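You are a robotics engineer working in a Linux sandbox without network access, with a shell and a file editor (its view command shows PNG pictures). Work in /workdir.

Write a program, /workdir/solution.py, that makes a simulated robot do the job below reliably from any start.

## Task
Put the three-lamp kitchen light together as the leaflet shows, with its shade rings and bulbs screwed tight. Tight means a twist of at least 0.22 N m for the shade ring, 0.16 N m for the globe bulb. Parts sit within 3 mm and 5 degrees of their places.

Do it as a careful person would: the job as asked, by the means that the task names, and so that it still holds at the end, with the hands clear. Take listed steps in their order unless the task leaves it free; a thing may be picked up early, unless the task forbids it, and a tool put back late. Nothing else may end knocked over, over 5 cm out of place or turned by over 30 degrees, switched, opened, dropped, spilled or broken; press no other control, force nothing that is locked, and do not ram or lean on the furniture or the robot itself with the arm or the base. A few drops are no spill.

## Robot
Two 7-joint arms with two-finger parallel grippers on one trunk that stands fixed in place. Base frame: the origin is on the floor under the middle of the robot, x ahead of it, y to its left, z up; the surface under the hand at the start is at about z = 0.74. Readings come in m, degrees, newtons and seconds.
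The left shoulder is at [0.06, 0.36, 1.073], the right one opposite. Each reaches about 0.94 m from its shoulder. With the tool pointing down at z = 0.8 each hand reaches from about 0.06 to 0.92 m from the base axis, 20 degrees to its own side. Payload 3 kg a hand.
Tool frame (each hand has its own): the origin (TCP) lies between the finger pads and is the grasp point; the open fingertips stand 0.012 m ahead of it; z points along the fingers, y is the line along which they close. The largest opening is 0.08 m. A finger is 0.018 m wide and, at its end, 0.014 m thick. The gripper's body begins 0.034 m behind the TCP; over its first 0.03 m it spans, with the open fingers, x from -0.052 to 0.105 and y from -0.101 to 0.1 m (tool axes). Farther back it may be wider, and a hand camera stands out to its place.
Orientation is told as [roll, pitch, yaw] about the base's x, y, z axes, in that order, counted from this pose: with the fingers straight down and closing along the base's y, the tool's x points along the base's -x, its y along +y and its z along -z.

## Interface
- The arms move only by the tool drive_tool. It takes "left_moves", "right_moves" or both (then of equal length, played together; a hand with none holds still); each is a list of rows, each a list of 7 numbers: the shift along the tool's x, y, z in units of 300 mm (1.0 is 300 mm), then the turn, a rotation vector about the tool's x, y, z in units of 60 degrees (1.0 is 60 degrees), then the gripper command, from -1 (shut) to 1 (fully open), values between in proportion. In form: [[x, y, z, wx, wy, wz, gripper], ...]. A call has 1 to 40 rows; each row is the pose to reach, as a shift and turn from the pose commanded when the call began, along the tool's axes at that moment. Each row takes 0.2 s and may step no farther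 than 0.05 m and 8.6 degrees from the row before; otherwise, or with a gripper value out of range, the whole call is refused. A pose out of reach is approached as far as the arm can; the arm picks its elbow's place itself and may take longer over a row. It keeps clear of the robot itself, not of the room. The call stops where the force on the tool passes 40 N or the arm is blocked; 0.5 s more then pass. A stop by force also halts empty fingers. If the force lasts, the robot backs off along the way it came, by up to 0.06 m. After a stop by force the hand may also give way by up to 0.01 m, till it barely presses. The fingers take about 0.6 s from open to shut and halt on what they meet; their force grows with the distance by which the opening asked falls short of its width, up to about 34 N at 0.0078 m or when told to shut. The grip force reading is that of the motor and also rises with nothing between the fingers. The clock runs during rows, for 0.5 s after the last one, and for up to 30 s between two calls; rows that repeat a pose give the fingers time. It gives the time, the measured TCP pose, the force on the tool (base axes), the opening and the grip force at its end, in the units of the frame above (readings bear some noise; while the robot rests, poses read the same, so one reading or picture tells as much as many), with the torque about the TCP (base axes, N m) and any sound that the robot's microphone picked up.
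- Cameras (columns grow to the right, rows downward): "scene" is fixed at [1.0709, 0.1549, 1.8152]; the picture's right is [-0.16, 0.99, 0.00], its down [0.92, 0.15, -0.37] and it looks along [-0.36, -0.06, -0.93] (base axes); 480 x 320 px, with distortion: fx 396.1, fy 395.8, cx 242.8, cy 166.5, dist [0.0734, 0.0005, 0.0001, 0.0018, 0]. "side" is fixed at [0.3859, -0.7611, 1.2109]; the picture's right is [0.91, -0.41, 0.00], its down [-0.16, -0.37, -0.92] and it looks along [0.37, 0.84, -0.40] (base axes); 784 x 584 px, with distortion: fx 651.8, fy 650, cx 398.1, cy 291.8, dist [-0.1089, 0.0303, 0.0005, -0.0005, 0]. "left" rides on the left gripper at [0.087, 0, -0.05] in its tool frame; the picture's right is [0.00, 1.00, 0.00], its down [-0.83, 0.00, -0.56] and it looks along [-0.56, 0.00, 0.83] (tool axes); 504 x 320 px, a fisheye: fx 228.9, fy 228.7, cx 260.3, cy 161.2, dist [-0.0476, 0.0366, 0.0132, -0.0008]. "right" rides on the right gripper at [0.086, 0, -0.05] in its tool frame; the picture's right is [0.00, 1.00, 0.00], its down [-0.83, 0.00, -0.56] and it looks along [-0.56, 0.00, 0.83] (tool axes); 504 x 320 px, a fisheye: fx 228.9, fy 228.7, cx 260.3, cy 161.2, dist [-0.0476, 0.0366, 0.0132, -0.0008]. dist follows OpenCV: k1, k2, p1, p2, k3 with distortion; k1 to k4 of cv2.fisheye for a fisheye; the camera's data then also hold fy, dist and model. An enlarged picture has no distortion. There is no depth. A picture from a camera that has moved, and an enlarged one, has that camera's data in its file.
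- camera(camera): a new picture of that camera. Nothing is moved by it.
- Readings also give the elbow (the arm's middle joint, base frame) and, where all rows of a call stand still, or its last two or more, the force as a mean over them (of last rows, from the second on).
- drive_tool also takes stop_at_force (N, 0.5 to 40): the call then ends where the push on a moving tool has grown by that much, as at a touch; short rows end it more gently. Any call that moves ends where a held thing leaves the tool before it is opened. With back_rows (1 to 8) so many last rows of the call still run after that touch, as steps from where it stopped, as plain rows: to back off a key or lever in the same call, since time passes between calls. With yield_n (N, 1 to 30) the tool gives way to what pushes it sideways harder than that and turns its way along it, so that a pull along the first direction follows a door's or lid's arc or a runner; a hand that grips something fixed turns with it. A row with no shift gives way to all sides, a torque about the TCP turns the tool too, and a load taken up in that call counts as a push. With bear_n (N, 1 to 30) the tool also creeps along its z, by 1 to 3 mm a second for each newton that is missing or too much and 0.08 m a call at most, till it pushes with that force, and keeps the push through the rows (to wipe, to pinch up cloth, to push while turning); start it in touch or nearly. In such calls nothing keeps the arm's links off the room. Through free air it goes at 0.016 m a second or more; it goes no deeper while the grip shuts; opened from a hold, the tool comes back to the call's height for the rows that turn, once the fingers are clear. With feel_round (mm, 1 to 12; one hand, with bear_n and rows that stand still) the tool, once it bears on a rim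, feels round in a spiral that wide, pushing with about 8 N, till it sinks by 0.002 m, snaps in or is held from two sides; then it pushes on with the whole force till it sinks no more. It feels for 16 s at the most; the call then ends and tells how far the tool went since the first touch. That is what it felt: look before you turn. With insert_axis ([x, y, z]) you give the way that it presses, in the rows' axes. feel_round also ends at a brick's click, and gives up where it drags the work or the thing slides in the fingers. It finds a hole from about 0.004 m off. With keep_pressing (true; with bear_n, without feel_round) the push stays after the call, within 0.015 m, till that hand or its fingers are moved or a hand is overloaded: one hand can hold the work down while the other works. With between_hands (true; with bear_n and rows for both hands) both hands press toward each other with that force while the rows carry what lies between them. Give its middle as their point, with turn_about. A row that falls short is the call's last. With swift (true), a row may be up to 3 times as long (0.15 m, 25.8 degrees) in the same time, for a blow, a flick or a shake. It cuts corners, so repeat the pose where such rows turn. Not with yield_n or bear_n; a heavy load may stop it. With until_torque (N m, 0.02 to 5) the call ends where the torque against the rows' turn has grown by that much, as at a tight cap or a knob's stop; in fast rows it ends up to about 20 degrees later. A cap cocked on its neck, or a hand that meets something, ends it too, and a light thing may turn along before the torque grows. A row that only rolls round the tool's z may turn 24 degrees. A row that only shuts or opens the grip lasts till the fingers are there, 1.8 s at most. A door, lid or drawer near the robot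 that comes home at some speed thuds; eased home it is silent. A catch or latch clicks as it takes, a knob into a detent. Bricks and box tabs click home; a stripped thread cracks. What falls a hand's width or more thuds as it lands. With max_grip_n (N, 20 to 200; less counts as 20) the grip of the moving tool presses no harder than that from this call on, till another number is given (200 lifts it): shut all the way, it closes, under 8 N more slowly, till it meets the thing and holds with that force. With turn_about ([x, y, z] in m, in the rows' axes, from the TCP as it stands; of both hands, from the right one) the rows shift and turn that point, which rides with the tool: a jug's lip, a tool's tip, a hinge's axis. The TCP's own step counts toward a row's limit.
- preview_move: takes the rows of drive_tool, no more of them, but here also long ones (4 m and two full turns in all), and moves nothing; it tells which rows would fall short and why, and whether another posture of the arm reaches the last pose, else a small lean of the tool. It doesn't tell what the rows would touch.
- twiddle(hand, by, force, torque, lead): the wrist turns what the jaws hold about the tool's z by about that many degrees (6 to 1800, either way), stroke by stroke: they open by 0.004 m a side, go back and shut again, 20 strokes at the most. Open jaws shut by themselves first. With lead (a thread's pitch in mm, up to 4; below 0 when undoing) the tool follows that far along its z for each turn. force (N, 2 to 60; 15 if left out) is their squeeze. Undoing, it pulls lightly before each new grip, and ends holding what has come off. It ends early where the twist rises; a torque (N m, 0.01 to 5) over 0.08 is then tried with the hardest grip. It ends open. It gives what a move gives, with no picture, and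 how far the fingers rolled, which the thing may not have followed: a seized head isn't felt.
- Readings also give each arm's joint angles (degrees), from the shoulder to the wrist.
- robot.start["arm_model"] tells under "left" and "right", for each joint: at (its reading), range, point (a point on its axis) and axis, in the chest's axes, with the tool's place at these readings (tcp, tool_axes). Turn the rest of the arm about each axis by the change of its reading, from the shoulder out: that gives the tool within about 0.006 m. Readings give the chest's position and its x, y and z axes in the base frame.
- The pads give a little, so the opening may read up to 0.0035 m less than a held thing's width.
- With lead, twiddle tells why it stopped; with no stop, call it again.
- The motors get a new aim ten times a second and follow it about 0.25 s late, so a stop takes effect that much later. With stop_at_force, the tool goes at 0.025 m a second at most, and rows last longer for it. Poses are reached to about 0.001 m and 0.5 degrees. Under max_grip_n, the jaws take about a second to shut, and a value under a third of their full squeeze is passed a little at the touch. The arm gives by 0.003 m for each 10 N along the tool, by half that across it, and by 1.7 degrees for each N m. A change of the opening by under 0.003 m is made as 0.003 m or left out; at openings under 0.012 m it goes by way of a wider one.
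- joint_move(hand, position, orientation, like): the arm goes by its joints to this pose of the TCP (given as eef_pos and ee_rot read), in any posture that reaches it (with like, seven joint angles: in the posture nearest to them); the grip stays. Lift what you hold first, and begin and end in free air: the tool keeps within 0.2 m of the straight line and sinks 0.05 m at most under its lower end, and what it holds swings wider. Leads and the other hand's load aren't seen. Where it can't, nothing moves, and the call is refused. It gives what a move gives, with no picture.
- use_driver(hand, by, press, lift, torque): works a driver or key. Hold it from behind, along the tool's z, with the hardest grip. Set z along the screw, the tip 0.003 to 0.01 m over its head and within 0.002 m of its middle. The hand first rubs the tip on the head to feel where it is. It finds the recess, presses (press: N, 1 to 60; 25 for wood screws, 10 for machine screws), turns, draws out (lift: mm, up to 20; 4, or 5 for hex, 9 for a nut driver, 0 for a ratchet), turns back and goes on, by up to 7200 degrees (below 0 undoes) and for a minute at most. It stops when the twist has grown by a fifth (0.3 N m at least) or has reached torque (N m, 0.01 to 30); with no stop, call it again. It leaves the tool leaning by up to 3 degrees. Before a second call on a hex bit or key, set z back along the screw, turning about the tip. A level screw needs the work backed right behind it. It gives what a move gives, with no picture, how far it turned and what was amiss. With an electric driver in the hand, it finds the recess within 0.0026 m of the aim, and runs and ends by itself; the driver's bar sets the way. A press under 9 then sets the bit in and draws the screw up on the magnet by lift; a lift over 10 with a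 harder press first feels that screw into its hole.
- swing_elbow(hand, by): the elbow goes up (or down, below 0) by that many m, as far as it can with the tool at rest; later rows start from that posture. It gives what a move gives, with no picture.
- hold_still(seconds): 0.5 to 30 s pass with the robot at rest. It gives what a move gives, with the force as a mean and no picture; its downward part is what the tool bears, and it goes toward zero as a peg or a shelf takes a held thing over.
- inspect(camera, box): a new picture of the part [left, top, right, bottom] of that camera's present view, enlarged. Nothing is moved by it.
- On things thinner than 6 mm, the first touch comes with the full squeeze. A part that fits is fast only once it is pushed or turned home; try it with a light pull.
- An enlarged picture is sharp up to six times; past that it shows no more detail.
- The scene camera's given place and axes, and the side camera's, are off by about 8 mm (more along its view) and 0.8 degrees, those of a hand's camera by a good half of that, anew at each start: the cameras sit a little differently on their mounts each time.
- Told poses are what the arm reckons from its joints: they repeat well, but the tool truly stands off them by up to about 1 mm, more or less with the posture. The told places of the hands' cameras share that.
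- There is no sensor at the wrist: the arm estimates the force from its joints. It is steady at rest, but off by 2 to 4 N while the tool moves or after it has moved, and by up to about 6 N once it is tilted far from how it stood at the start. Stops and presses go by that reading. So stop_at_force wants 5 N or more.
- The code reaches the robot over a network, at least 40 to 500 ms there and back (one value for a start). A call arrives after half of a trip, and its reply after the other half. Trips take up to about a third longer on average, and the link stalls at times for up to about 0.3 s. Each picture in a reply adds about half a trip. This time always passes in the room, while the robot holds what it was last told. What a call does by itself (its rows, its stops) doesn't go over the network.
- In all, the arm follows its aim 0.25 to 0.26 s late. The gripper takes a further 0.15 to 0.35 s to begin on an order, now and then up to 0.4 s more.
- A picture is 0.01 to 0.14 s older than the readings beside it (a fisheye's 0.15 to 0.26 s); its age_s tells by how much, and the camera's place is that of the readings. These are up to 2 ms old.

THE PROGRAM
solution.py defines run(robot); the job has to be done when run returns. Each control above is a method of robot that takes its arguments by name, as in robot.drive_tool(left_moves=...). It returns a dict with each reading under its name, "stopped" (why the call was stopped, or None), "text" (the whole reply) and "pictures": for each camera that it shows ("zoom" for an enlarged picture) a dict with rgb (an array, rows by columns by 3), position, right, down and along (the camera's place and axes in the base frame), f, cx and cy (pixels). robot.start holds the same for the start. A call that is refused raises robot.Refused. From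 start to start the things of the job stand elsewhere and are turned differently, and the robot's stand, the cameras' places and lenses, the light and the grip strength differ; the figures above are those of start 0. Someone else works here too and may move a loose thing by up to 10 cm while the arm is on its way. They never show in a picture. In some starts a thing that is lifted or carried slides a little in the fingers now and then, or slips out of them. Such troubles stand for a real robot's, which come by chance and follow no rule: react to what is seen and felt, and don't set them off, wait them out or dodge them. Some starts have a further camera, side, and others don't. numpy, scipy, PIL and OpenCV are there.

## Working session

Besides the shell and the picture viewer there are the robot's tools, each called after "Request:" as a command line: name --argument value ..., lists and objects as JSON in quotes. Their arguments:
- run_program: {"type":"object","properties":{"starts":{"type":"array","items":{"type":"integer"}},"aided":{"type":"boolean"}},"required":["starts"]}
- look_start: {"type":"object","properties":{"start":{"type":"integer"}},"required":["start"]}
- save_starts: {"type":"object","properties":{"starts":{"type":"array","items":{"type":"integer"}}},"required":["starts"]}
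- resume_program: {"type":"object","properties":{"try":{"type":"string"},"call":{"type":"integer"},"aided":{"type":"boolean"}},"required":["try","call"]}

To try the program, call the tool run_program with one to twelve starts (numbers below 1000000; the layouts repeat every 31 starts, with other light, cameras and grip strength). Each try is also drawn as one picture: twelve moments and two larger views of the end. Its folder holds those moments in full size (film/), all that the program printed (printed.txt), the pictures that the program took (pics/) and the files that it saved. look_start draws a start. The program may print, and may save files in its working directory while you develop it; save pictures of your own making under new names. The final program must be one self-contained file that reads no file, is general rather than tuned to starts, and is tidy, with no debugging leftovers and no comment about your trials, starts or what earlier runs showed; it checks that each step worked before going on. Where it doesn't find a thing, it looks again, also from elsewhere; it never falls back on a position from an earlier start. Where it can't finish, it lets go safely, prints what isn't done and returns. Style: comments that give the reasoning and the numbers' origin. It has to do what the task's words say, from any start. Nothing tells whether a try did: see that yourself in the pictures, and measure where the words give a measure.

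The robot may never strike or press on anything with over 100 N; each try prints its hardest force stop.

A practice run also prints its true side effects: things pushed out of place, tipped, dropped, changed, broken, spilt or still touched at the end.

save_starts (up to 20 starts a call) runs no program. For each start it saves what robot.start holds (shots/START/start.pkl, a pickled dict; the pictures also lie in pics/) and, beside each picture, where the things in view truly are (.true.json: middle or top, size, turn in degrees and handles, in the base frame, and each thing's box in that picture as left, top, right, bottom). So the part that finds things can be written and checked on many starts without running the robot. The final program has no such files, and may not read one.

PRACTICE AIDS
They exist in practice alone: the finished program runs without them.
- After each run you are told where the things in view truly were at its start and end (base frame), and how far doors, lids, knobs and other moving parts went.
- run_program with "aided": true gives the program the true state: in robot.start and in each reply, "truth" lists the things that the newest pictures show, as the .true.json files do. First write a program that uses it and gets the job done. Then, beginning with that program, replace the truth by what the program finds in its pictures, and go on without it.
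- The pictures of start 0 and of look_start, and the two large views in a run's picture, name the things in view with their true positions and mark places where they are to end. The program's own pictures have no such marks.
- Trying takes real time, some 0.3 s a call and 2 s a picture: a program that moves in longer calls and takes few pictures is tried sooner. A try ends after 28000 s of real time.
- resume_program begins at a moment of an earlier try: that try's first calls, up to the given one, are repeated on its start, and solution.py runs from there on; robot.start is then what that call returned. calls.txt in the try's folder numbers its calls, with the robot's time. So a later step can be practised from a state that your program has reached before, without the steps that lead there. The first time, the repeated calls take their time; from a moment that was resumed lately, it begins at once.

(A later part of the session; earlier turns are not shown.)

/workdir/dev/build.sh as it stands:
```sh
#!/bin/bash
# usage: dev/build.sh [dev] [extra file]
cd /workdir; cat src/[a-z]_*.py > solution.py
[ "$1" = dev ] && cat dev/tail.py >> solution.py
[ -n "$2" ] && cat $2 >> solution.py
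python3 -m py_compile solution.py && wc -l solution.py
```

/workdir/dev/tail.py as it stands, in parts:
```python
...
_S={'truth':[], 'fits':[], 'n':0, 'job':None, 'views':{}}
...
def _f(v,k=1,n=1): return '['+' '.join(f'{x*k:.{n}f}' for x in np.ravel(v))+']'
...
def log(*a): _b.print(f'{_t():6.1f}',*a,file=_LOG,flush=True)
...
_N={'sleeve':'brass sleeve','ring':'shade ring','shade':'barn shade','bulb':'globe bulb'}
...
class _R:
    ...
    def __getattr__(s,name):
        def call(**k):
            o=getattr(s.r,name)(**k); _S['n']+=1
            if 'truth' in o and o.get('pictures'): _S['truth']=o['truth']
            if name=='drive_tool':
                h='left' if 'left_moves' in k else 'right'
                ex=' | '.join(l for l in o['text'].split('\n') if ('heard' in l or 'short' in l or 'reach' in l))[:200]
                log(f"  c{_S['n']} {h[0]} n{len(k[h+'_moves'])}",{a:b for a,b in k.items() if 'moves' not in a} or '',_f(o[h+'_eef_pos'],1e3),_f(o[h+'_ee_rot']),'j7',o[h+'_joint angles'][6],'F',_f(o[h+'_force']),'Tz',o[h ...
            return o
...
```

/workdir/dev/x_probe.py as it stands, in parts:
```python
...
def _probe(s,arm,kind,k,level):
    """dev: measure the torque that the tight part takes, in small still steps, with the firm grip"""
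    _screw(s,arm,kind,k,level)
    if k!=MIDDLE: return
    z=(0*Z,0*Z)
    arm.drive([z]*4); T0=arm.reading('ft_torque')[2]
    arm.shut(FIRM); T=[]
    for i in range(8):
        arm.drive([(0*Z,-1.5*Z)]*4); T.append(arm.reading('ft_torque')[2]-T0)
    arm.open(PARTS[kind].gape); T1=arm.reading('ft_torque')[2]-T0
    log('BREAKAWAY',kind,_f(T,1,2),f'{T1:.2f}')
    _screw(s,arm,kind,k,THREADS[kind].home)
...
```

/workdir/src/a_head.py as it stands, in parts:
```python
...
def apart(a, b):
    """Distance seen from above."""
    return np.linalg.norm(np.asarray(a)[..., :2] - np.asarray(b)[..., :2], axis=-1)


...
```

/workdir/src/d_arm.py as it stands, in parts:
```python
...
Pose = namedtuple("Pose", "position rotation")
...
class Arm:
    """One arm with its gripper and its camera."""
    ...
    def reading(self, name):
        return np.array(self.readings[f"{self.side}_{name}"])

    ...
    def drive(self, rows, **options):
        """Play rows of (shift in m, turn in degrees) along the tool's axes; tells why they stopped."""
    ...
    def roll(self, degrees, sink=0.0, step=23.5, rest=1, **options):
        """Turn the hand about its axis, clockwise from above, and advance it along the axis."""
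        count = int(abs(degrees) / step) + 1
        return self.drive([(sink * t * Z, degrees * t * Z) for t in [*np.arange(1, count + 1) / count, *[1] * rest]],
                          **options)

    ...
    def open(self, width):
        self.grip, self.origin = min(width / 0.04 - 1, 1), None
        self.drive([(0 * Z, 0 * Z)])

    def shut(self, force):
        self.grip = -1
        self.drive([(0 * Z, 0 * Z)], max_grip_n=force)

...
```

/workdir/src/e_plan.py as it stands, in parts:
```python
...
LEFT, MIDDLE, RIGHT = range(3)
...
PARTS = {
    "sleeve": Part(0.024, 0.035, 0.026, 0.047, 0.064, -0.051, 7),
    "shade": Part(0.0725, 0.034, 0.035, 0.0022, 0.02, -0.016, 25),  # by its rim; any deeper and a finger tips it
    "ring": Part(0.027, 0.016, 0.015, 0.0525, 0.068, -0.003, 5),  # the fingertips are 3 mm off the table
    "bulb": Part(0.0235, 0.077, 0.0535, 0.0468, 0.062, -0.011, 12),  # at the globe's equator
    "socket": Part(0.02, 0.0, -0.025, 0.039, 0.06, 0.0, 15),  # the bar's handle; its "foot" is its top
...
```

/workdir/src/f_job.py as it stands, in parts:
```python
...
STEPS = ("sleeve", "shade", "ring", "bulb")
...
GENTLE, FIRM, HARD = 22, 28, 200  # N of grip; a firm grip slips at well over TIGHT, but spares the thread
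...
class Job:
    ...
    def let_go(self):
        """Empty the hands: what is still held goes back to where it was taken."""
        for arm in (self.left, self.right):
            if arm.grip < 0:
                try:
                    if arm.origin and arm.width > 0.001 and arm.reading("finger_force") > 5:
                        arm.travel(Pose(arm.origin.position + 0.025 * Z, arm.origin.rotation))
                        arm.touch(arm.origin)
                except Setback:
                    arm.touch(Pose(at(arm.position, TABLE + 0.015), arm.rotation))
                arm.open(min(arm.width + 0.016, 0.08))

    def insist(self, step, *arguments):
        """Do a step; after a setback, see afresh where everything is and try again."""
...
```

```bash
cd /workdir && for s in 10 16 5 13; do echo == $s; awk '/> screw .* ring 1/{p=1} /> install ring 0/{p=0} p' runs/015_start$s/log.txt | sed -e 's/the torque grew.*//' | cut -c1-170 | tail -n +14 | head -60; done
```

```text
== 10
 384.2   c199 l n1  [788.1 133.7 856.4] [-0.1 0.2 -178.6] j7 -156.3 F [-0.4 0.1 -0.9] Tz 0.0 w 67.7 0.1  
 385.5   c200 l n12  [787.8 133.4 856.1] [-0.1 0.1 76.6] j7 80.7 F [-0.9 -0.6 -0.8] Tz 0.02 w 67.7 0.1  
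 388.5   c201 l n1 {'max_grip_n': 22} [787.6 133.5 856.3] [0.0 0.1 76.5] j7 80.6 F [-0.6 -0.6 -1.0] Tz -0.01 w 52.8 21.5  
 391.3   c202 l n14 {'until_torque': 0.32} [787.6 133.7 854.2] [-0.2 -0.1 -177.9] j7 -156.1 F [-0.8 0.0 -0.2] Tz 0.0 w 52.8 21.2  
 396.8   c203 l n1  [787.7 133.7 854.2] [-0.2 -0.1 -177.9] j7 -156.1 F [-0.5 -0.2 -0.1] Tz 0.03 w 68.0 0.1  
 397.9   c204 l n12  [787.3 133.3 854.3] [0.2 0.0 77.1] j7 81.7 F [-0.2 -0.3 0.3] Tz -0.04 w 68.0 0.1  
 401.1   c205 l n1 {'max_grip_n': 22} [787.3 133.3 854.3] [0.2 0.0 77.2] j7 81.8 F [0.1 -0.2 0.3] Tz 0.07 w 52.8 21.2  
 404.0   c206 l n14 {'until_torque': 0.32} [787.6 134.2 852.8] [0.1 -0.1 -158.6] j7 -138.7 F [0.0 -0.6 -0.1] Tz 0.1 w 53.1 20.6 STOP stopped in row 14 (left hand): 
 408.1   c207 l n1  [787.6 134.1 852.7] [0.1 -0.2 -158.7] j7 -138.8 F [-1.2 -0.6 -0.3] Tz 0.1 w 68.3 0.1  
 409.0   c208 l n12  [787.5 133.9 852.7] [0.3 -0.1 79.0] j7 83.7 F [0.2 -0.1 -0.1] Tz 0.06 w 68.3 0.0  
 412.0   c209 l n1 {'max_grip_n': 28} [787.2 134.1 852.6] [0.4 -0.1 78.9] j7 83.6 F [-3.6 -0.2 0.8] Tz 0.05 w 52.8 22.4  
 414.0   c210 l n14 {'until_torque': 0.32} [787.6 134.6 852.4] [0.0 0.1 55.8] j7 62.0 F [-3.3 -1.1 0.0] Tz 0.34 w 53.5 20.8 STOP stopped in row 3 (left hand): 
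 415.2   c211 l n1  [787.6 134.6 852.4] [0.0 0.1 55.6] j7 61.8 F [-0.7 -0.5 0.3] Tz 0.16 w 68.3 0.0  
 416.1   c212 l n3  [787.3 134.5 852.4] [0.1 0.2 92.8] j7 97.0 F [0.0 0.0 0.0] Tz 0.04 w 68.3 0.0  
 417.4   c213 l n1 {'max_grip_n': 28} [787.1 134.3 852.6] [0.1 0.2 92.6] j7 96.9 F [0.1 0.1 -0.1] Tz 0.05 w 53.1 22.8  
 419.6   c214 l n15 {'until_torque': 0.32} [787.3 134.6 852.3] [0.0 0.1 76.9] j7 82.3 F [0.8 0.4 -0.6] Tz 0.14 w 52.8 21.9 STOP stopped in row 3 (left hand): 
 420.7   c215 l n1  [787.3 134.7 852.3] [0.0 0.1 76.9] j7 82.3 F [0.9 -0.3 -0.5] Tz 0.13 w 67.7 0.0  
 421.9   c216 l n4  [787.3 134.7 852.3] [0.0 0.1 76.9] j7 82.3 F [0.9 -0.4 -0.5] Tz 0.13 w 67.7 0.0  
 423.4   c217 l n1 {'max_grip_n': 28} [787.3 134.6 852.3] [0.0 0.1 76.9] j7 82.3 F [0.8 -0.4 -0.4] Tz 0.13 w 52.8 22.5  
 425.5   c218 l n4  [787.3 134.7 852.3] [0.0 0.1 78.4] j7 83.7 F [0.7 -0.1 0.0] Tz 0.12 w 52.8 22.9  
 426.9   c219 l n4  [787.2 134.7 852.3] [0.0 0.1 79.7] j7 84.9 F [0.4 -1.2 0.0] Tz 0.19 w 52.8 22.7  
 428.4   c220 l n4  [787.2 134.7 852.3] [0.0 0.1 81.5] j7 86.7 F [0.0 -0.5 -2.0] Tz 0.01 w 52.8 22.5  
 429.8   c221 l n4  [787.2 134.7 852.3] [0.0 0.1 82.7] j7 87.9 F [-0.5 -0.8 -0.2] Tz 0.08 w 52.8 22.1  
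 431.3   c222 l n4  [787.2 134.7 852.3] [0.0 0.1 84.2] j7 89.3 F [-0.8 -0.6 -1.0] Tz -0.02 w 52.8 22.2  
 432.8   c223 l n4  [787.1 134.7 852.4] [0.0 0.1 85.9] j7 90.9 F [0.0 -0.4 0.4] Tz 0.06 w 52.8 22.6  
 434.2   c224 l n4  [787.1 134.7 852.4] [0.0 0.1 87.2] j7 92.1 F [-0.9 -1.0 -0.1] Tz 0.06 w 52.8 22.4  
 435.7   c225 l n4  [787.1 134.7 852.4] [0.0 0.1 88.7] j7 93.5 F [-0.1 -0.9 0.0] Tz -0.01 w 52.8 22.7  
 437.2   c226 l n1  [787.1 134.7 852.4] [0.0 0.1 88.7] j7 93.5 F [0.1 -0.9 -0.1] Tz 0.02 w 67.7 0.0  
 438.4 BREAKAWAY ring [-0.01 0.06 -0.12 -0.05 -0.15 -0.07 -0.07 -0.14] -0.11
 438.4 > screw left ring 1 -0.014
 438.4   c227 l n2  [787.0 134.5 852.7] [0.0 0.1 94.1] j7 98.7 F [0.2 -0.8 -1.2] Tz 0.02 w 67.7 0.1  
 439.5   c228 l n1 {'max_grip_n': 22} [787.0 134.3 852.9] [0.0 0.1 94.1] j7 98.7 F [0.2 -0.9 -1.2] Tz 0.02 w 53.1 22.1  
 441.4   c229 l n15 {'until_torque': 0.32} [786.9 133.2 852.3] [0.0 0.0 55.6] j7 63.1 F [0.3 0.2 -0.2] Tz -0.1 w 52.1 17.8 STOP stopped in row 4 (left hand): 
 442.7   c230 l n1  [786.9 133.2 852.3] [0.0 0.0 55.6] j7 63.1 F [0.0 0.1 -0.1] Tz -0.05 w 68.0 0.1  
 443.9   c231 l n3  [787.2 133.9 852.7] [0.0 -0.1 91.7] j7 97.2 F [0.3 -1.0 -0.1] Tz 0.23 w 68.0 0.1  
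 445.2   c232 l n1 {'max_grip_n': 28} [787.2 133.8 852.7] [0.0 -0.1 91.5] j7 97.0 F [-0.6 -0.6 0.0] Tz 0.13 w 52.1 22.5  
 447.2   c233 l n15 {'until_torque': 0.32} [787.2 134.2 852.9] [0.0 -0.2 81.2] j7 87.6 F [-1.0 0.9 -0.2] Tz -0.09 w 52.8 19.8 STOP stopped in row 2 (left hand): 
 448.4   c234 l n1  [787.1 133.5 853.0] [0.0 -0.2 81.7] j7 88.1 F [0.4 -0.6 -1.8] Tz 0.19 w 67.7 0.0  
 449.4   c235 l n2  [787.2 133.7 853.1] [0.0 -0.2 92.6] j7 98.3 F [-0.4 -0.4 0.2] Tz 0.0 w 67.7 0.0  
 450.5   c236 l n1 {'max_grip_n': 28} [787.2 133.6 853.5] [0.0 -0.2 92.3] j7 98.1 F [-0.5 0.2 0.8] Tz -0.15 w 52.1 21.1  
 452.8   c237 l n15 {'until_torque': 0.32} [787.1 132.8 853.7] [0.0 -0.3 85.3] j7 91.9 F [-1.9 0.6 1.0] Tz 0.4 w 51.8 17.2 STOP stopped in row 2 (left hand): 
 453.8   c238 l n1  [787.3 132.4 853.8] [0.0 -0.3 84.8] j7 91.5 F [-0.7 0.2 -0.7] Tz 0.01 w 67.7 0.0  
 455.0 > look_at_socket left ring 1
 455.0   c239 l n5  [787.0 132.1 898.1] [0.0 -0.3 84.8] j7 92.0 F [0.2 -1.1 0.0] Tz 0.08 w 67.7 0.1  
 456.7  fit ring v240 <genexpr> sup 0.84 d [-0.4 -1.0 -1.2] ax [-0.3 0.2] dT[0.2 -0.0 0.8] tilt 0
 456.7  fit ring v240 <genexpr> sup 0.33 d [-0.6 -2.0 -3.0] ax [2.0 6.1] dT[0.2 -0.3 8.0] tilt 0
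 456.7  fit ring v240 <genexpr> sup 0.25 d [-0.3 -0.9 -3.3] ax [-0.5 -0.7] dT[0.2 -0.0 16.7] tilt 0
== 16
 423.9   c213 l n1  [776.4 162.8 858.0] [0.1 0.0 -176.7] j7 -153.9 F [0.6 -2.5 0.1] Tz 0.02 w 68.4 0.0  
 425.2   c214 l n12  [776.1 163.1 857.6] [-0.2 0.2 76.3] j7 79.1 F [-1.2 0.2 0.6] Tz -0.21 w 68.4 0.1  
 428.3   c215 l n1 {'max_grip_n': 22} [776.5 162.9 857.7] [-0.2 0.2 76.2] j7 79.0 F [0.3 -0.5 1.0] Tz -0.2 w 53.1 18.8  
 430.1   c216 l n14 {'until_torque': 0.32} [776.6 162.7 856.1] [-0.3 0.0 -87.4] j7 -71.6 F [1.1 0.3 2.0] Tz 0.04 w 53.1 18.6 STOP stopped in row 9 (left hand): 
 433.8   c217 l n1  [776.6 162.7 856.1] [-0.2 0.0 -87.4] j7 -71.6 F [1.2 -0.4 2.1] Tz 0.04 w 68.1 0.1  
 435.1   c218 l n9  [776.6 162.6 856.5] [0.4 0.1 83.2] j7 86.0 F [2.8 -0.8 0.9] Tz -0.06 w 68.1 0.1  
 437.7   c219 l n1 {'max_grip_n': 28} [776.6 162.7 856.4] [0.4 0.1 83.1] j7 85.9 F [3.1 -0.3 1.2] Tz -0.06 w 52.8 24.8  
 439.4   c220 l n14 {'until_torque': 0.32} [776.5 162.5 854.5] [0.0 0.0 -176.6] j7 -152.9 F [0.6 1.9 1.5] Tz 0.08 w 52.8 24.8  
 443.7   c221 l n1  [776.5 162.4 854.5] [0.0 0.0 -176.6] j7 -152.9 F [0.7 1.6 1.6] Tz 0.11 w 67.9 0.1  
 445.0   c222 l n12  [776.3 162.4 854.0] [0.2 0.2 75.2] j7 78.7 F [0.9 -0.5 0.7] Tz -0.03 w 67.9 0.0  
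 448.2   c223 l n1 {'max_grip_n': 22} [776.4 162.4 854.1] [0.1 0.2 75.1] j7 78.6 F [0.4 -0.9 0.4] Tz -0.02 w 53.1 20.1  
 449.9   c224 l n14 {'until_torque': 0.32} [776.3 162.9 852.7] [0.0 0.0 -122.5] j7 -103.6 F [-1.0 1.3 1.5] Tz -0.19 w 53.1 19.7 STOP stopped in row 11 (left hand): 
 453.8   c225 l n1  [776.3 162.8 852.7] [0.0 0.0 -121.9] j7 -103.2 F [-0.8 0.4 1.4] Tz 0.08 w 68.1 0.1  
 455.1   c226 l n10  [776.6 162.3 853.5] [-0.1 0.0 80.2] j7 83.4 F [1.6 1.5 0.8] Tz -0.13 w 68.1 0.1  
 457.9   c227 l n1 {'max_grip_n': 28} [776.5 162.4 853.4] [0.0 0.0 80.1] j7 83.2 F [2.6 2.1 0.6] Tz -0.1 w 53.1 25.0  
 459.6   c228 l n14 {'until_torque': 0.32} [776.8 163.4 853.0] [0.0 -0.1 74.9] j7 78.7 F [-2.5 0.3 3.5] Tz -0.27 w 51.9 20.3 STOP stopped in row 2 (left hand): 
 460.6   c229 l n1  [775.8 162.7 852.9] [0.0 -0.1 74.9] j7 78.7 F [-0.5 -0.4 1.3] Tz -0.15 w 67.9 0.1  
 461.9   c230 l n2  [776.8 162.5 853.1] [-0.1 -0.1 95.4] j7 97.9 F [-0.2 0.3 0.7] Tz -0.15 w 67.9 0.1  
 463.1   c231 l n1 {'max_grip_n': 28} [776.7 162.4 853.2] [0.0 -0.1 95.5] j7 98.0 F [-0.2 0.5 1.4] Tz -0.13 w 52.8 25.1  
 464.8   c232 l n15 {'until_torque': 0.32} [776.6 162.4 853.1] [0.0 -0.1 85.1] j7 88.6 F [0.1 2.1 1.8] Tz -0.11 w 52.8 26.3 STOP stopped in row 2 (left hand): 
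 465.9   c233 l n1  [776.7 162.4 853.2] [0.0 -0.1 85.1] j7 88.6 F [0.7 1.4 1.9] Tz -0.14 w 67.9 0.1  
 467.0   c234 l n4  [776.6 162.4 853.1] [0.0 -0.1 85.1] j7 88.6 F [0.9 1.5 1.8] Tz -0.13 w 67.9 0.0  
 468.5   c235 l n1 {'max_grip_n': 28} [776.6 162.5 853.2] [0.0 -0.1 85.1] j7 88.6 F [0.6 1.6 2.1] Tz -0.14 w 52.8 24.8  
 470.3   c236 l n4  [776.6 162.5 853.2] [0.0 -0.1 86.5] j7 89.9 F [0.4 1.1 0.9] Tz -0.14 w 52.8 24.7  
 471.8   c237 l n4  [776.6 162.5 853.2] [0.0 -0.1 88.3] j7 91.6 F [1.5 1.1 0.8] Tz -0.18 w 52.8 25.3  
 473.3   c238 l n4  [776.6 162.5 853.2] [0.0 -0.1 89.5] j7 92.7 F [1.2 -0.2 0.8] Tz -0.22 w 52.8 25.5  
 474.9   c239 l n4  [776.6 162.5 853.2] [0.0 -0.1 91.0] j7 94.1 F [2.1 -1.5 0.5] Tz -0.25 w 52.8 25.8  
 476.4   c240 l n4  [776.6 162.5 853.2] [0.0 -0.1 92.8] j7 95.8 F [2.8 0.0 1.9] Tz -0.28 w 52.8 25.0  
 477.9   c241 l n4  [776.6 162.5 853.3] [0.0 -0.1 94.2] j7 97.1 F [3.0 -0.1 2.8] Tz -0.3 w 52.8 24.7  
 479.4   c242 l n4  [776.6 162.5 853.3] [0.0 -0.1 95.7] j7 98.5 F [0.2 0.3 2.2] Tz -0.25 w 52.8 25.5  
 481.0   c243 l n4  [776.6 162.5 853.3] [0.0 -0.1 97.2] j7 99.9 F [-0.3 -0.7 1.4] Tz -0.28 w 52.8 25.0  
 482.5   c244 l n1  [776.6 162.5 853.3] [0.0 -0.1 97.2] j7 99.9 F [-0.2 -0.9 1.3] Tz -0.29 w 67.9 0.0  
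 483.8 BREAKAWAY ring [-0.01 -0.05 -0.09 -0.12 -0.15 -0.17 -0.12 -0.15] -0.16
 483.8 > screw left ring 1 -0.014
 483.8   c245 l n2  [776.7 162.5 853.3] [0.0 -0.1 96.2] j7 99.0 F [0.3 0.0 0.2] Tz -0.33 w 67.9 0.1  
 484.9   c246 l n1 {'max_grip_n': 22} [776.6 162.5 853.3] [0.0 -0.1 96.2] j7 99.0 F [0.4 0.5 4.3] Tz -0.29 w 52.8 19.9  
 486.6   c247 l n15 {'until_torque': 0.32} [776.4 162.4 852.6] [0.0 -0.1 62.0] j7 67.6 F [1.6 -2.3 2.7] Tz -0.09 w 52.5 15.9 STOP stopped in row 4 (left hand): 
 488.0   c248 l n1  [776.6 162.9 853.2] [0.0 -0.1 62.0] j7 67.5 F [1.0 -0.1 0.8] Tz -0.19 w 68.1 0.0  
 489.4   c249 l n3  [776.8 163.3 853.5] [0.0 0.0 93.4] j7 96.8 F [-1.1 -0.8 0.7] Tz -0.01 w 68.1 0.2  
 490.7   c250 l n1  [775.9 162.7 852.0] [0.0 0.0 93.3] j7 96.7 F [-0.2 -1.2 0.8] Tz 0.07 w 68.1 0.0  
 491.6   c251 l n1  [776.5 162.2 853.4] [0.0 0.0 93.3] j7 96.8 F [0.7 0.8 1.2] Tz 0.03 w 68.1 0.1  
 492.5   c252 l n1 {'max_grip_n': 28} [776.6 162.4 853.2] [0.0 0.0 93.3] j7 96.8 F [0.2 0.6 0.7] Tz 0.15 w 51.6 25.3  
 494.2   c253 l n15 {'until_torque': 0.32} [776.5 162.6 853.0] [0.0 -0.1 93.5] j7 97.1 F [-0.8 0.5 2.4] Tz -0.23 w 51.6 25.8 STOP stopped in row 2 (left hand): 
 495.2   c254 l n1  [776.5 162.6 853.0] [0.0 0.0 93.0] j7 96.6 F [-0.4 -0.4 2.2] Tz -0.22 w 67.6 0.0  
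 496.5 > look_at_socket left ring 1
 496.5   c255 l n5  [776.7 162.4 898.4] [0.0 0.0 93.0] j7 97.3 F [0.9 -0.1 -0.1] Tz -0.11 w 67.6 0.0  
 498.2  fit ring v256 <genexpr> sup 0.87 d [0.2 -0.3 -1.6] ax [0.0 0.2] dT[-0.3 -0.8 0.4] tilt 0
 498.2  fit ring v256 <genexpr> sup 0.71 d [0.7 -1.3 -9.4] ax [-0.6 0.9] dT[0.1 -1.7 1.6] tilt 0
 498.2  fit ring v256 <genexpr> sup 0.22 d [0.1 -0.4 -3.8] ax [0.0 0.3] dT[-0.4 -0.9 16.2] tilt 0
== 5
 502.7   c233 l n1  [789.7 149.8 856.6] [-0.1 0.1 -177.2] j7 -156.1 F [0.7 0.6 -0.5] Tz -0.09 w 67.8 0.1  
 504.2   c234 l n12  [789.9 149.5 856.6] [-0.3 -0.1 78.2] j7 81.2 F [0.0 1.9 -0.5] Tz -0.14 w 67.8 0.0  
 507.4   c235 l n1 {'max_grip_n': 22} [790.0 149.8 856.2] [-0.2 -0.1 78.0] j7 81.1 F [0.3 1.7 -0.3] Tz -0.13 w 53.3 19.7  
 509.3   c236 l n14 {'until_torque': 0.32} [790.2 150.1 854.1] [-0.1 0.2 -177.3] j7 -156.4 F [1.0 2.4 -2.0] Tz -0.06 w 53.3 19.6  
 514.2   c237 l n1  [790.2 150.1 854.1] [-0.1 0.2 -177.3] j7 -156.3 F [1.0 2.8 -2.2] Tz -0.02 w 68.3 0.1  
 515.6   c238 l n12  [790.0 150.2 854.4] [-0.1 0.0 78.2] j7 81.2 F [0.9 1.3 -1.6] Tz -0.19 w 68.3 0.0  
 519.1   c239 l n1 {'max_grip_n': 22} [790.1 150.3 854.4] [-0.1 0.0 78.0] j7 81.0 F [1.5 1.5 -1.6] Tz -0.19 w 51.8 17.6  
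 521.5   c240 l n14 {'until_torque': 0.32} [789.9 150.1 852.4] [-0.1 -0.1 -160.5] j7 -140.7 F [0.1 2.4 -1.1] Tz -0.19 w 51.9 13.7 STOP stopped in row 14 (left hand): 
 526.7   c241 l n1  [789.9 150.2 852.4] [-0.1 -0.1 -160.0] j7 -140.3 F [-0.1 2.9 -1.2] Tz -0.19 w 67.9 0.0  
 528.1   c242 l n12  [789.7 150.5 852.8] [0.0 0.2 79.0] j7 82.0 F [0.7 1.4 -1.4] Tz -0.03 w 67.9 0.1  
 531.4   c243 l n1 {'max_grip_n': 28} [789.8 150.5 853.1] [-0.2 0.2 78.8] j7 81.8 F [0.0 1.8 -1.6] Tz -0.08 w 51.5 30.7  
 533.4   c244 l n14 {'until_torque': 0.32} [789.8 150.6 853.3] [0.0 -0.2 78.3] j7 81.8 F [2.1 1.1 -1.5] Tz -0.27 w 51.7 30.6 STOP stopped in row 2 (left hand): 
 534.5   c245 l n1  [789.8 150.6 853.1] [0.0 -0.2 78.3] j7 81.7 F [1.1 2.4 -1.6] Tz -0.09 w 67.5 0.0  
 535.8   c246 l n2  [790.0 150.2 852.8] [0.0 -0.1 95.8] j7 98.3 F [1.4 1.6 -2.2] Tz 0.06 w 67.5 0.2  
 537.0   c247 l n1 {'max_grip_n': 28} [790.1 150.4 852.8] [0.0 -0.1 95.7] j7 98.3 F [-0.8 1.6 -1.1] Tz 0.06 w 52.9 30.9  
 539.4   c248 l n15 {'until_torque': 0.32} [789.9 151.0 852.5] [0.1 -0.2 95.7] j7 98.4 F [3.0 2.7 -1.1] Tz 0.07 w 53.1 28.2 STOP stopped in row 2 (left hand): 
 540.5   c249 l n1  [790.0 150.9 852.6] [0.1 -0.2 95.7] j7 98.5 F [1.7 2.0 -1.3] Tz 0.07 w 67.9 0.1  
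 542.0   c250 l n4  [790.0 151.0 852.5] [0.1 -0.2 95.7] j7 98.5 F [1.6 1.9 -1.3] Tz 0.07 w 67.9 0.2  
 543.6   c251 l n1 {'max_grip_n': 28} [789.9 151.0 852.5] [0.1 -0.2 95.7] j7 98.5 F [4.1 2.2 -1.1] Tz 0.09 w 52.9 30.9  
 545.6   c252 l n4  [790.0 150.8 852.5] [0.1 -0.2 96.9] j7 99.6 F [-0.1 1.3 0.2] Tz -0.2 w 52.8 30.9  
 547.3   c253 l n4  [789.9 150.9 852.5] [0.1 -0.2 98.1] j7 100.7 F [1.6 2.8 -0.9] Tz -0.18 w 52.6 30.3  
 548.9   c254 l n4  [790.0 150.6 852.5] [0.1 -0.2 99.7] j7 102.3 F [1.5 1.8 -0.8] Tz -0.12 w 52.5 29.5  
 550.6   c255 l n4  [790.0 150.8 852.5] [0.1 -0.2 101.6] j7 104.1 F [-0.3 1.8 0.6] Tz 0.03 w 52.4 29.1  
 552.3   c256 l n4  [789.9 150.8 852.6] [0.1 -0.2 103.1] j7 105.6 F [0.7 1.5 -0.1] Tz 0.06 w 51.9 28.6  
 553.9   c257 l n4  [789.9 150.9 852.6] [0.1 -0.2 104.3] j7 106.7 F [0.4 1.3 1.3] Tz 0.0 w 51.8 27.5  
 555.6   c258 l n4  [790.0 150.6 852.6] [0.1 -0.2 105.6] j7 107.9 F [-0.5 1.2 1.5] Tz -0.35 w 51.7 27.2  
 557.3   c259 l n4  [790.0 150.6 852.6] [0.1 -0.2 106.9] j7 109.1 F [2.4 1.8 0.1] Tz -0.46 w 51.7 27.2  
 559.0   c260 l n1  [790.0 150.6 852.5] [0.1 -0.2 107.5] j7 109.7 F [1.4 1.5 0.2] Tz -0.01 w 67.8 0.0  
 560.4 BREAKAWAY ring [-0.27 -0.25 -0.19 -0.04 -0.01 -0.07 -0.42 -0.53] -0.08
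 560.4 > screw left ring 1 -0.014
 560.4   c261 l n2  [789.4 151.0 852.6] [0.1 -0.2 97.1] j7 99.9 F [0.3 -0.5 -0.2] Tz -0.15 w 67.8 0.1  
 561.7   c262 l n1  [790.1 150.1 853.1] [-0.1 0.3 97.2] j7 99.8 F [0.4 -0.4 -0.5] Tz -0.13 w 67.8 0.1  
 562.8   c263 l n1 {'max_grip_n': 22} [790.2 149.8 853.1] [-0.1 0.3 97.2] j7 99.8 F [0.3 -0.4 -0.2] Tz -0.14 w 53.1 19.7  
 564.6   c264 l n15 {'until_torque': 0.32} [790.3 149.7 852.8] [0.1 0.3 92.9] j7 96.1 F [2.4 -0.6 -0.9] Tz -0.17 w 52.1 12.5 STOP stopped in row 2 (left hand): 
 565.8   c265 l n1  [790.3 149.7 852.7] [0.1 0.3 92.7] j7 95.9 F [1.0 0.8 -1.4] Tz -0.19 w 67.9 0.2  
 567.1   c266 l n2  [790.3 149.7 852.9] [0.1 0.3 95.8] j7 98.8 F [0.6 0.8 -1.4] Tz -0.11 w 67.9 0.0  
 568.3   c267 l n1 {'max_grip_n': 28} [790.3 149.8 852.9] [0.1 0.3 95.8] j7 98.8 F [0.4 0.7 -1.0] Tz -0.12 w 52.2 30.4  
 570.3   c268 l n15 {'until_torque': 0.32} [789.8 149.6 852.7] [0.3 0.2 75.7] j7 80.4 F [-1.3 1.3 -0.8] Tz -0.42 w 51.8 24.7 STOP stopped in row 3 (left hand): 
 571.6   c269 l n1  [789.9 149.6 852.8] [0.2 0.2 76.3] j7 80.9 F [-0.1 0.0 -1.1] Tz -0.11 w 67.8 0.0  
 573.1 > look_at_socket left ring 1
 573.1   c270 l n5  [790.1 149.5 897.7] [0.2 0.2 76.8] j7 82.0 F [-0.9 1.4 -3.2] Tz -0.02 w 67.8 0.1  
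 575.0  fit ring v271 <genexpr> sup 0.75 d [0.0 -0.0 -1.6] ax [-0.1 0.6] dT[-1.0 0.2 0.4] tilt 0
 575.0  fit ring v271 <genexpr> sup 0.51 d [0.7 -1.2 -8.9] ax [-1.8 1.2] dT[-0.6 -0.9 2.1] tilt 0
 575.0  fit ring v271 <genexpr> sup 0.23 d [0.1 0.4 -3.0] ax [0.9 -4.7] dT[-0.8 -0.1 16.9] tilt 0
== 13
 395.5   c216 l n1  [771.0 143.0 858.1] [0.0 -0.2 -176.2] j7 -154.4 F [0.2 0.6 0.4] Tz 0.22 w 68.0 0.0  
 396.7   c217 l n12  [770.4 142.5 857.9] [0.2 -0.2 77.4] j7 79.9 F [0.1 1.2 -0.8] Tz 0.27 w 68.0 0.0  
 399.6   c218 l n1 {'max_grip_n': 22} [770.5 142.3 858.1] [0.2 -0.2 77.3] j7 79.9 F [0.2 0.9 -0.7] Tz 0.24 w 52.4 20.2  
 401.2   c219 l n14 {'until_torque': 0.32} [770.9 143.1 856.1] [-0.1 0.0 -177.0] j7 -154.7 F [1.8 1.4 -0.8] Tz 0.01 w 52.1 19.7  
 404.6   c220 l n1  [770.2 142.7 856.3] [-0.1 0.0 -176.6] j7 -154.2 F [-1.3 0.3 -0.8] Tz -0.05 w 68.3 0.0  
 405.8   c221 l n12  [770.3 142.8 855.5] [0.1 0.0 76.8] j7 79.7 F [-0.2 -1.2 -0.6] Tz 0.11 w 68.3 0.0  
 408.7   c222 l n1 {'max_grip_n': 22} [770.7 142.9 855.6] [0.1 0.0 76.8] j7 79.7 F [-0.8 -1.0 -0.8] Tz 0.07 w 53.2 20.5  
 410.1   c223 l n14 {'until_torque': 0.32} [770.6 143.0 853.9] [-0.1 0.0 -177.3] j7 -155.3 F [-0.9 0.4 0.0] Tz 0.16 w 53.2 20.5  
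 415.1   c224 l n1  [770.6 142.9 853.9] [-0.1 0.0 -177.3] j7 -155.3 F [-0.4 -0.3 0.0] Tz 0.16 w 68.0 0.0  
 416.3   c225 l n12  [770.7 142.5 853.7] [0.1 -0.3 77.2] j7 80.1 F [0.7 0.1 -0.5] Tz 0.01 w 68.0 0.1  
 419.2   c226 l n1 {'max_grip_n': 22} [770.6 142.5 853.8] [0.2 -0.3 77.2] j7 80.0 F [0.3 0.1 -0.5] Tz 0.02 w 52.4 20.4  
 420.8   c227 l n14 {'until_torque': 0.32} [770.4 143.0 853.2] [0.2 0.1 2.2] j7 9.9 F [-1.0 -0.1 -1.2] Tz 0.2 w 52.4 20.8 STOP stopped in row 5 (left hand): 
 422.8   c228 l n1  [770.4 143.0 853.2] [0.2 0.1 2.2] j7 9.9 F [-0.9 -0.1 -1.3] Tz 0.16 w 68.6 0.1  
 423.9   c229 l n5  [770.5 143.0 853.6] [0.4 -0.2 91.3] j7 92.9 F [-1.0 -0.8 -0.4] Tz 0.04 w 68.6 0.1  
 425.5   c230 l n1 {'max_grip_n': 28} [770.7 143.0 853.9] [0.2 -0.2 91.2] j7 92.8 F [-1.4 -1.0 -0.2] Tz 0.05 w 52.4 25.2  
 427.2   c231 l n15 {'until_torque': 0.32} [770.9 142.9 853.2] [0.1 -0.1 -16.3] j7 -7.1 F [-1.0 0.8 -0.7] Tz -0.03 w 51.6 24.1 STOP stopped in row 7 (left hand): 
 430.2   c232 l n1  [770.9 142.9 853.2] [0.1 -0.1 -16.1] j7 -6.9 F [-0.8 0.5 -0.9] Tz 0.16 w 67.8 0.1  
 431.4   c233 l n6  [770.8 143.2 852.7] [-0.2 0.0 90.1] j7 91.7 F [0.6 0.4 0.1] Tz 0.2 w 67.8 0.1  
 433.2   c234 l n1 {'max_grip_n': 28} [770.6 142.9 852.8] [0.0 0.0 90.0] j7 91.6 F [0.9 0.2 -0.2] Tz 0.22 w 52.9 25.8  
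 435.3   c235 l n15 {'until_torque': 0.32} [770.7 143.1 853.1] [0.0 0.0 89.3] j7 91.3 F [-0.6 -0.5 0.3] Tz 0.07 w 51.6 22.3 STOP stopped in row 2 (left hand): 
 436.1   c236 l n1  [770.7 143.0 853.1] [0.0 0.0 89.2] j7 91.2 F [-1.6 -0.8 0.3] Tz 0.03 w 67.5 0.0  
 437.3   c237 l n2  [770.5 143.1 852.7] [0.0 0.0 96.9] j7 98.5 F [-1.5 0.9 0.8] Tz 0.23 w 67.5 0.0  
 438.2   c238 l n1 {'max_grip_n': 28} [770.6 143.1 852.9] [0.0 0.0 96.9] j7 98.5 F [-1.5 0.8 0.9] Tz 0.27 w 52.7 25.6  
 439.9   c239 l n15 {'until_torque': 0.32} [770.7 142.8 853.1] [0.0 -0.1 73.8] j7 77.4 F [-3.4 0.0 0.0] Tz -0.09 w 51.6 23.8 STOP stopped in row 3 (left hand): 
 441.0   c240 l n1  [770.7 142.8 853.1] [0.0 -0.1 73.8] j7 77.4 F [-1.3 0.2 -1.0] Tz -0.03 w 68.6 0.1  
 442.2   c241 l n4  [770.7 142.8 853.1] [0.0 -0.1 73.8] j7 77.4 F [-1.2 0.2 -0.9] Tz -0.02 w 68.6 0.0  
 443.6   c242 l n1 {'max_grip_n': 28} [770.7 142.8 853.1] [0.0 -0.1 73.8] j7 77.4 F [-1.3 0.1 -0.7] Tz -0.08 w 51.3 25.8  
 445.3   c243 l n4  [770.7 142.7 853.1] [0.0 -0.1 74.3] j7 77.9 F [-0.4 0.6 -0.9] Tz -0.57 w 51.3 26.0  
 446.6   c244 l n4  [771.0 142.3 853.3] [0.0 -0.1 75.7] j7 79.2 F [-1.9 -0.2 -0.8] Tz -0.74 w 51.3 25.8  
 448.1   c245 l n4  [770.8 142.3 853.3] [0.0 -0.1 77.3] j7 80.6 F [1.5 -2.0 -0.8] Tz -0.7 w 51.3 26.1  
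 449.4   c246 l n4  [770.8 142.3 853.3] [0.0 -0.1 79.0] j7 82.3 F [-2.5 -0.5 -0.4] Tz -0.44 w 51.6 26.5  
 450.8   c247 l n4  [770.8 142.3 853.3] [0.0 0.0 80.8] j7 84.0 F [-1.2 0.0 -0.1] Tz -0.19 w 51.6 26.1  
 452.2   c248 l n4  [770.8 142.3 853.3] [0.0 0.0 82.6] j7 85.6 F [0.5 0.2 -0.6] Tz 0.02 w 51.6 26.5  
 453.5   c249 l n4  [770.9 142.3 853.3] [0.0 0.0 83.9] j7 86.9 F [-0.1 -0.3 -0.7] Tz -0.06 w 51.6 25.6  
 454.9   c250 l n4  [770.9 142.3 853.3] [0.0 0.0 85.6] j7 88.5 F [0.0 0.1 -1.2] Tz -0.01 w 51.6 25.8  
 456.3   c251 l n1  [770.9 142.4 853.3] [0.0 0.0 85.6] j7 88.5 F [-0.1 0.3 -1.3] Tz 0.12 w 68.6 0.1  
 457.5 BREAKAWAY ring [-0.55 -0.72 -0.68 -0.42 -0.17 0.04 -0.04 0.01] 0.14
 457.5 > screw left ring 1 -0.014
 457.5   c252 l n2  [770.6 143.2 853.0] [0.0 0.0 96.5] j7 98.6 F [0.3 -0.1 -1.7] Tz 0.14 w 68.6 0.0  
 458.5   c253 l n1 {'max_grip_n': 22} [770.8 143.2 853.1] [0.0 0.0 96.4] j7 98.6 F [-0.6 0.3 -1.3] Tz 0.2 w 52.9 20.0  
 459.8   c254 l n15 {'until_torque': 0.32} [770.8 143.3 853.3] [0.0 0.0 69.3] j7 73.4 F [-1.0 0.0 -2.1] Tz 0.1 w 52.4 19.1 STOP stopped in row 3 (left hand): 
 461.0   c255 l n1  [770.8 143.4 853.3] [0.0 0.0 69.3] j7 73.4 F [-1.2 -0.1 -1.9] Tz 0.22 w 68.3 0.0  
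 462.1   c256 l n3  [771.1 143.7 852.9] [-0.1 0.0 95.1] j7 97.6 F [0.3 -0.3 0.0] Tz -0.07 w 68.3 0.1  
 463.3   c257 l n1 {'max_grip_n': 28} [770.8 143.8 852.8] [0.0 0.0 95.1] j7 97.6 F [2.0 0.0 -0.4] Tz -0.05 w 52.9 25.5  
 465.1   c258 l n15 {'until_torque': 0.32} [770.7 143.5 852.8] [0.0 0.0 93.1] j7 95.9 F [0.0 0.0 -0.8] Tz -0.08 w 53.2 25.9 STOP stopped in row 2 (left hand): 
 465.9   c259 l n1  [770.8 143.5 852.8] [0.0 0.0 93.1] j7 95.9 F [0.8 0.3 -0.8] Tz 0.21 w 68.3 0.0  
 467.3 > look_at_socket left ring 1
 467.3   c260 l n5  [770.6 143.8 897.8] [0.0 0.0 93.1] j7 96.6 F [-0.7 0.4 -1.8] Tz -0.03 w 68.3 0.1  
 468.9  fit ring v261 <genexpr> sup 0.84 d [-0.2 -0.3 -1.6] ax [-0.2 0.4] dT[-0.3 -0.2 0.4] tilt 0
 468.9  fit ring v261 <genexpr> sup 0.38 d [0.1 -1.7 -5.0] ax [-0.7 -3.6] dT[-0.0 -2.1 6.0] tilt 0
 468.9  fit ring v261 <genexpr> sup 0.22 d [-0.4 -0.6 -3.0] ax [-0.5 -0.0] dT[-0.5 -0.6 17.0] tilt 0
```

```bash
cd /workdir
cat > dev/x_tight.py <<'E'

def _yaw(arm,kind):
    arm.robot.camera(camera=arm.side)
    L=[t for t in _S['truth'] if t['name']==_N[kind]]
    if not L: return np.nan
    t=min(L,key=lambda t:apart(t['centre'],arm.position)); return t['yaw']
_cur=[None]
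_open=Arm.open
def _open2(s,w):
    _open(s,w)
    if _cur[0]: log('YAW after open',_cur[0],_yaw(s,_cur[0]),'tool yaw',s.reading('ee_rot')[2])
Arm.open=_open2
def _steps(arm,kind,grip,step,n,tag):
    z=(0*Z,0*Z)
    arm.drive([z]*4); T0=arm.reading('ft_torque')[2]; y0=_yaw(arm,kind)
    arm.shut(grip); R=[(arm.reading('ft_torque')[2]-T0,_yaw(arm,kind)-y0,arm.width*1e3)]
    for i in range(n):
        arm.drive([(0*Z,step*Z)]*3); R.append((arm.reading('ft_torque')[2]-T0,_yaw(arm,kind)-y0,arm.width*1e3))
    F=arm.reading('finger_force')
    arm.open(PARTS[kind].gape); T1=arm.reading('ft_torque')[2]-T0
    R=np.array(R)
    log('PROBE',tag,kind,'step',step,'F',F,'y0',y0,'\n   PROBE T',_f(R[:,0],1,2),f'{T1:.2f}','\n   PROBE yaw',_f(R[:,1],1,0),'\n   PROBE w',_f(R[:,2],1,1))
_screw=Job.screw
def _probe(s,arm,kind,k,level):
    _cur[0]=kind
    _screw(s,arm,kind,k,level)
    _steps(arm,kind,FIRM,2,14,'forward after screw')
    _steps(arm,kind,FIRM,-2,10,'back')
    arm.shut(FIRM); arm.roll(40,step=4); log('PROBE slow stroke 40 no stop: T',arm.reading('ft_torque')[2]); arm.open(PARTS[kind].gape)
    _steps(arm,kind,FIRM,-2,10,'back after slow stroke')
    arm.shut(FIRM); arm.roll(60,step=3,until_torque=0.32); log('PROBE slow stroke with stop: T',arm.reading('ft_torque')[2]); arm.open(PARTS[kind].gape)
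    _steps(arm,kind,FIRM,-2,10,'back after slow stop')
    o=arm.robot.twiddle(hand=arm.side,by=60,force=20,torque=0.3); arm.readings.update(o); arm.aim=Pose(arm.position,arm.rotation)
    log('PROBE twiddle',o['text'][-400:].replace('\n',' | '),'yaw',_yaw(arm,kind)); arm.open(PARTS[kind].gape)
    _steps(arm,kind,FIRM,-2,10,'back after twiddle')
    arm.shut(HARD); arm.roll(60,step=4); log('PROBE hard stroke 60 no stop: T',arm.reading('ft_torque')[2],'F',arm.reading('finger_force')); arm.open(PARTS[kind].gape)
    _cur[0]=None
Job.screw=_probe
def _asm(s):
    s.insist(s.locate_bar); s.insist(s.survey); s.insist(s.place_bar)
    for kind in STEPS: s.insist(s.install,kind,RIGHT)
Job.assemble=_asm
E
dev/build.sh dev dev/x_tight.py
```

```text
1198 solution.py
```

Request:
run_program --starts '[4,10,5]' --aided true

```text
start 4: the program ran to its end; ended at 607 s after 487 calls; force stops 0; side effects: none; picture: runs/016_start4/film.png
truly, at the start (base frame, m): three-lamp light bar middle [0.83, 0.12, 0.793], turned -80.0 degrees; brass sleeve middle [0.622, 0.347, 0.757], turned -113.0 degrees; barn shade middle [0.673, 0.495, 0.757], turned -94.0 degrees; brass sleeve middle [0.629, 0.253, 0.757], turned -81.0 degrees; barn shade middle [0.9, 0.459, 0.757], turned -81.0 degrees; brass sleeve middle [0.702, 0.248, 0.757], turned -83.0 degrees; barn shade middle [0.766, -0.246, 0.757], turned -100.0 degrees; shade ring middle [0.644, 0.101, 0.748], turned -72.0 degrees; globe bulb middle [0.602, -0.155, 0.783], turned -91.0 degrees; shade ring middle [0.659, 0.015, 0.748], turned -69.0 degrees; globe bulb middle [0.6, -0.22, 0.783], turned -91.0 degrees; shade ring middle [0.658, -0.067, 0.748], turned -81.0 degrees; globe bulb middle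 [0.599, -0.285, 0.783], turned -91.0 degrees; bulb holder card middle [0.6, -0.22, 0.752], turned -91.0 degrees
truly, at the end (base frame, m): three-lamp light bar middle [0.876, 0.105, 0.793], turned -139.0 degrees; brass sleeve middle [0.622, 0.347, 0.757], turned -113.0 degrees; barn shade middle [0.673, 0.495, 0.757], turned -94.0 degrees; brass sleeve middle [0.629, 0.253, 0.757], turned -81.0 degrees; barn shade middle [0.9, 0.459, 0.757], turned -81.0 degrees; brass sleeve middle [0.752, -0.004, 0.811], turned -135.0 degrees; barn shade middle [0.751, -0.004, 0.846], turned -153.0 degrees; shade ring middle [0.752, -0.004, 0.839], turned 58.0 degrees; globe bulb middle [0.602, -0.155, 0.783], turned -91.0 degrees; shade ring middle [0.659, 0.015, 0.748], turned -69.0 degrees; globe bulb middle [0.6, -0.22, 0.783], turned -91.0 degrees; shade ring middle [0.658, -0.067, 0.748], turned -81.0 degrees; globe bulb middle [0.752, -0.004, 0.862], turned -154.0 degrees; bulb holder card middle [0.6, -0.22, 0.752], turned -91.0 degrees
607 Not done: left sleeve, middle sleeve, left shade, middle shade, left ring, middle ring, left bulb, middle bulb

start 10: the program ran to its end; ended at 557 s after 373 calls; force stops 0; side effects: none; picture: runs/016_start10/film.png
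truly, at the start (base frame, m): three-lamp light bar middle [0.779, 0.07, 0.793], turned -99.0 degrees; brass sleeve middle [0.615, 0.331, 0.757], turned -112.0 degrees; barn shade middle [0.646, 0.499, 0.757], turned -89.0 degrees; brass sleeve middle [0.648, 0.242, 0.757], turned -84.0 degrees; barn shade middle [0.873, 0.492, 0.757], turned -71.0 degrees; brass sleeve middle [0.635, 0.168, 0.757], turned -108.0 degrees; barn shade middle [0.777, -0.298, 0.757], turned -89.0 degrees; shade ring middle [0.621, 0.084, 0.748], turned -84.0 degrees; globe bulb middle [0.65, -0.186, 0.783], turned -103.0 degrees; shade ring middle [0.61, 0.0, 0.748], turned -96.0 degrees; globe bulb middle [0.636, -0.25, 0.783], turned -103.0 degrees; shade ring middle [0.615, -0.089, 0.748], turned -80.0 degrees; globe bulb middle [0.621, -0.313, 0.783], turned -103.0 degrees; bulb holder card middle [0.636, -0.25, 0.752], turned -103.0 degrees
truly, at the end (base frame, m): three-lamp light bar middle [0.777, 0.14, 0.793], turned -108.0 degrees; brass sleeve middle [0.615, 0.331, 0.757], turned -112.0 degrees; barn shade middle [0.646, 0.499, 0.757], turned -89.0 degrees; brass sleeve middle [0.648, 0.242, 0.757], turned -84.0 degrees; barn shade middle [0.873, 0.492, 0.757], turned -71.0 degrees; brass sleeve middle [0.725, -0.017, 0.812], turned -80.0 degrees; barn shade middle [0.724, -0.017, 0.846], turned -114.0 degrees; shade ring middle [0.621, 0.084, 0.748], turned -84.0 degrees; globe bulb middle [0.65, -0.186, 0.783], turned -103.0 degrees; shade ring middle [0.61, 0.0, 0.748], turned -96.0 degrees; globe bulb middle [0.636, -0.25, 0.783], turned -103.0 degrees; shade ring middle [0.726, -0.017, 0.839], turned 53.0 degrees; globe bulb middle [0.621, -0.313, 0.783], turned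 -103.0 degrees; bulb holder card middle [0.636, -0.25, 0.752], turned -103.0 degrees
364 Setback: the ring does not sit right
407 Setback: the left hand has met something
443 Setback: the left hand has met something
479 Setback: the left hand has met something
514 Setback: the left hand has met something
550 Setback: the left hand has met something
550 Could not  asm: a step failed six times
556 Not done: left sleeve, middle sleeve, left shade, middle shade, left ring, middle ring, right ring, left bulb, middle bulb, right bulb

start 5: the program ran to its end; ended at 557 s after 339 calls; force stops 1, the hardest at 40 N; side effects: none; picture: runs/016_start5/film.png
truly, at the start (base frame, m): three-lamp light bar middle [0.785, 0.079, 0.793], turned -92.0 degrees; brass sleeve middle [0.654, 0.321, 0.757], turned -91.0 degrees; barn shade middle [0.638, 0.464, 0.757], turned -83.0 degrees; brass sleeve middle [0.637, 0.24, 0.757], turned -89.0 degrees; barn shade middle [0.879, 0.474, 0.757], turned -93.0 degrees; brass sleeve middle [0.676, 0.17, 0.757], turned -98.0 degrees; barn shade middle [0.831, -0.259, 0.757], turned -78.0 degrees; shade ring middle [0.633, 0.087, 0.748], turned -108.0 degrees; globe bulb middle [0.612, -0.161, 0.783], turned -84.0 degrees; shade ring middle [0.669, 0.006, 0.748], turned -100.0 degrees; globe bulb middle [0.619, -0.225, 0.783], turned -84.0 degrees; shade ring middle [0.633, -0.077, 0.748], turned -93.0 degrees; globe bulb middle [0.626, -0.29, 0.783], turned -84.0 degrees; bulb holder card middle [0.619, -0.225, 0.752], turned -84.0 degrees
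truly, at the end (base frame, m): three-lamp light bar middle [0.789, 0.144, 0.793], turned -105.0 degrees; brass sleeve middle [0.654, 0.321, 0.757], turned -91.0 degrees; barn shade middle [0.638, 0.464, 0.757], turned -83.0 degrees; brass sleeve middle [0.637, 0.24, 0.757], turned -89.0 degrees; barn shade middle [0.879, 0.474, 0.757], turned -93.0 degrees; brass sleeve middle [0.746, -0.015, 0.812], turned -104.0 degrees; barn shade middle [0.746, -0.016, 0.846], turned -80.0 degrees; shade ring middle [0.746, -0.016, 0.839], turned 63.0 degrees; globe bulb middle [0.612, -0.161, 0.783], turned -84.0 degrees; shade ring middle [0.669, 0.006, 0.748], turned -100.0 degrees; globe bulb middle [0.619, -0.225, 0.783], turned -84.0 degrees; shade ring middle [0.633, -0.077, 0.748], turned -93.0 degrees; globe bulb middle [0.626, -0.29, 0.783], turned -84.0 degrees; bulb holder card middle [0.619, -0.225, 0.752], turned -84.0 degrees
437 Setback: the ring does not sit right
464 Setback: the fingers met something beside the ring
487 Setback: the fingers met something beside the ring
508 Setback: the fingers met something beside the ring
530 Setback: the fingers met something beside the ring
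552 Setback: the fingers met something beside the ring
552 Could not  asm: a step failed six times
557 Not done: left sleeve, middle sleeve, left shade, middle shade, left ring, middle ring, right ring, left bulb, middle bulb, right bulb
```

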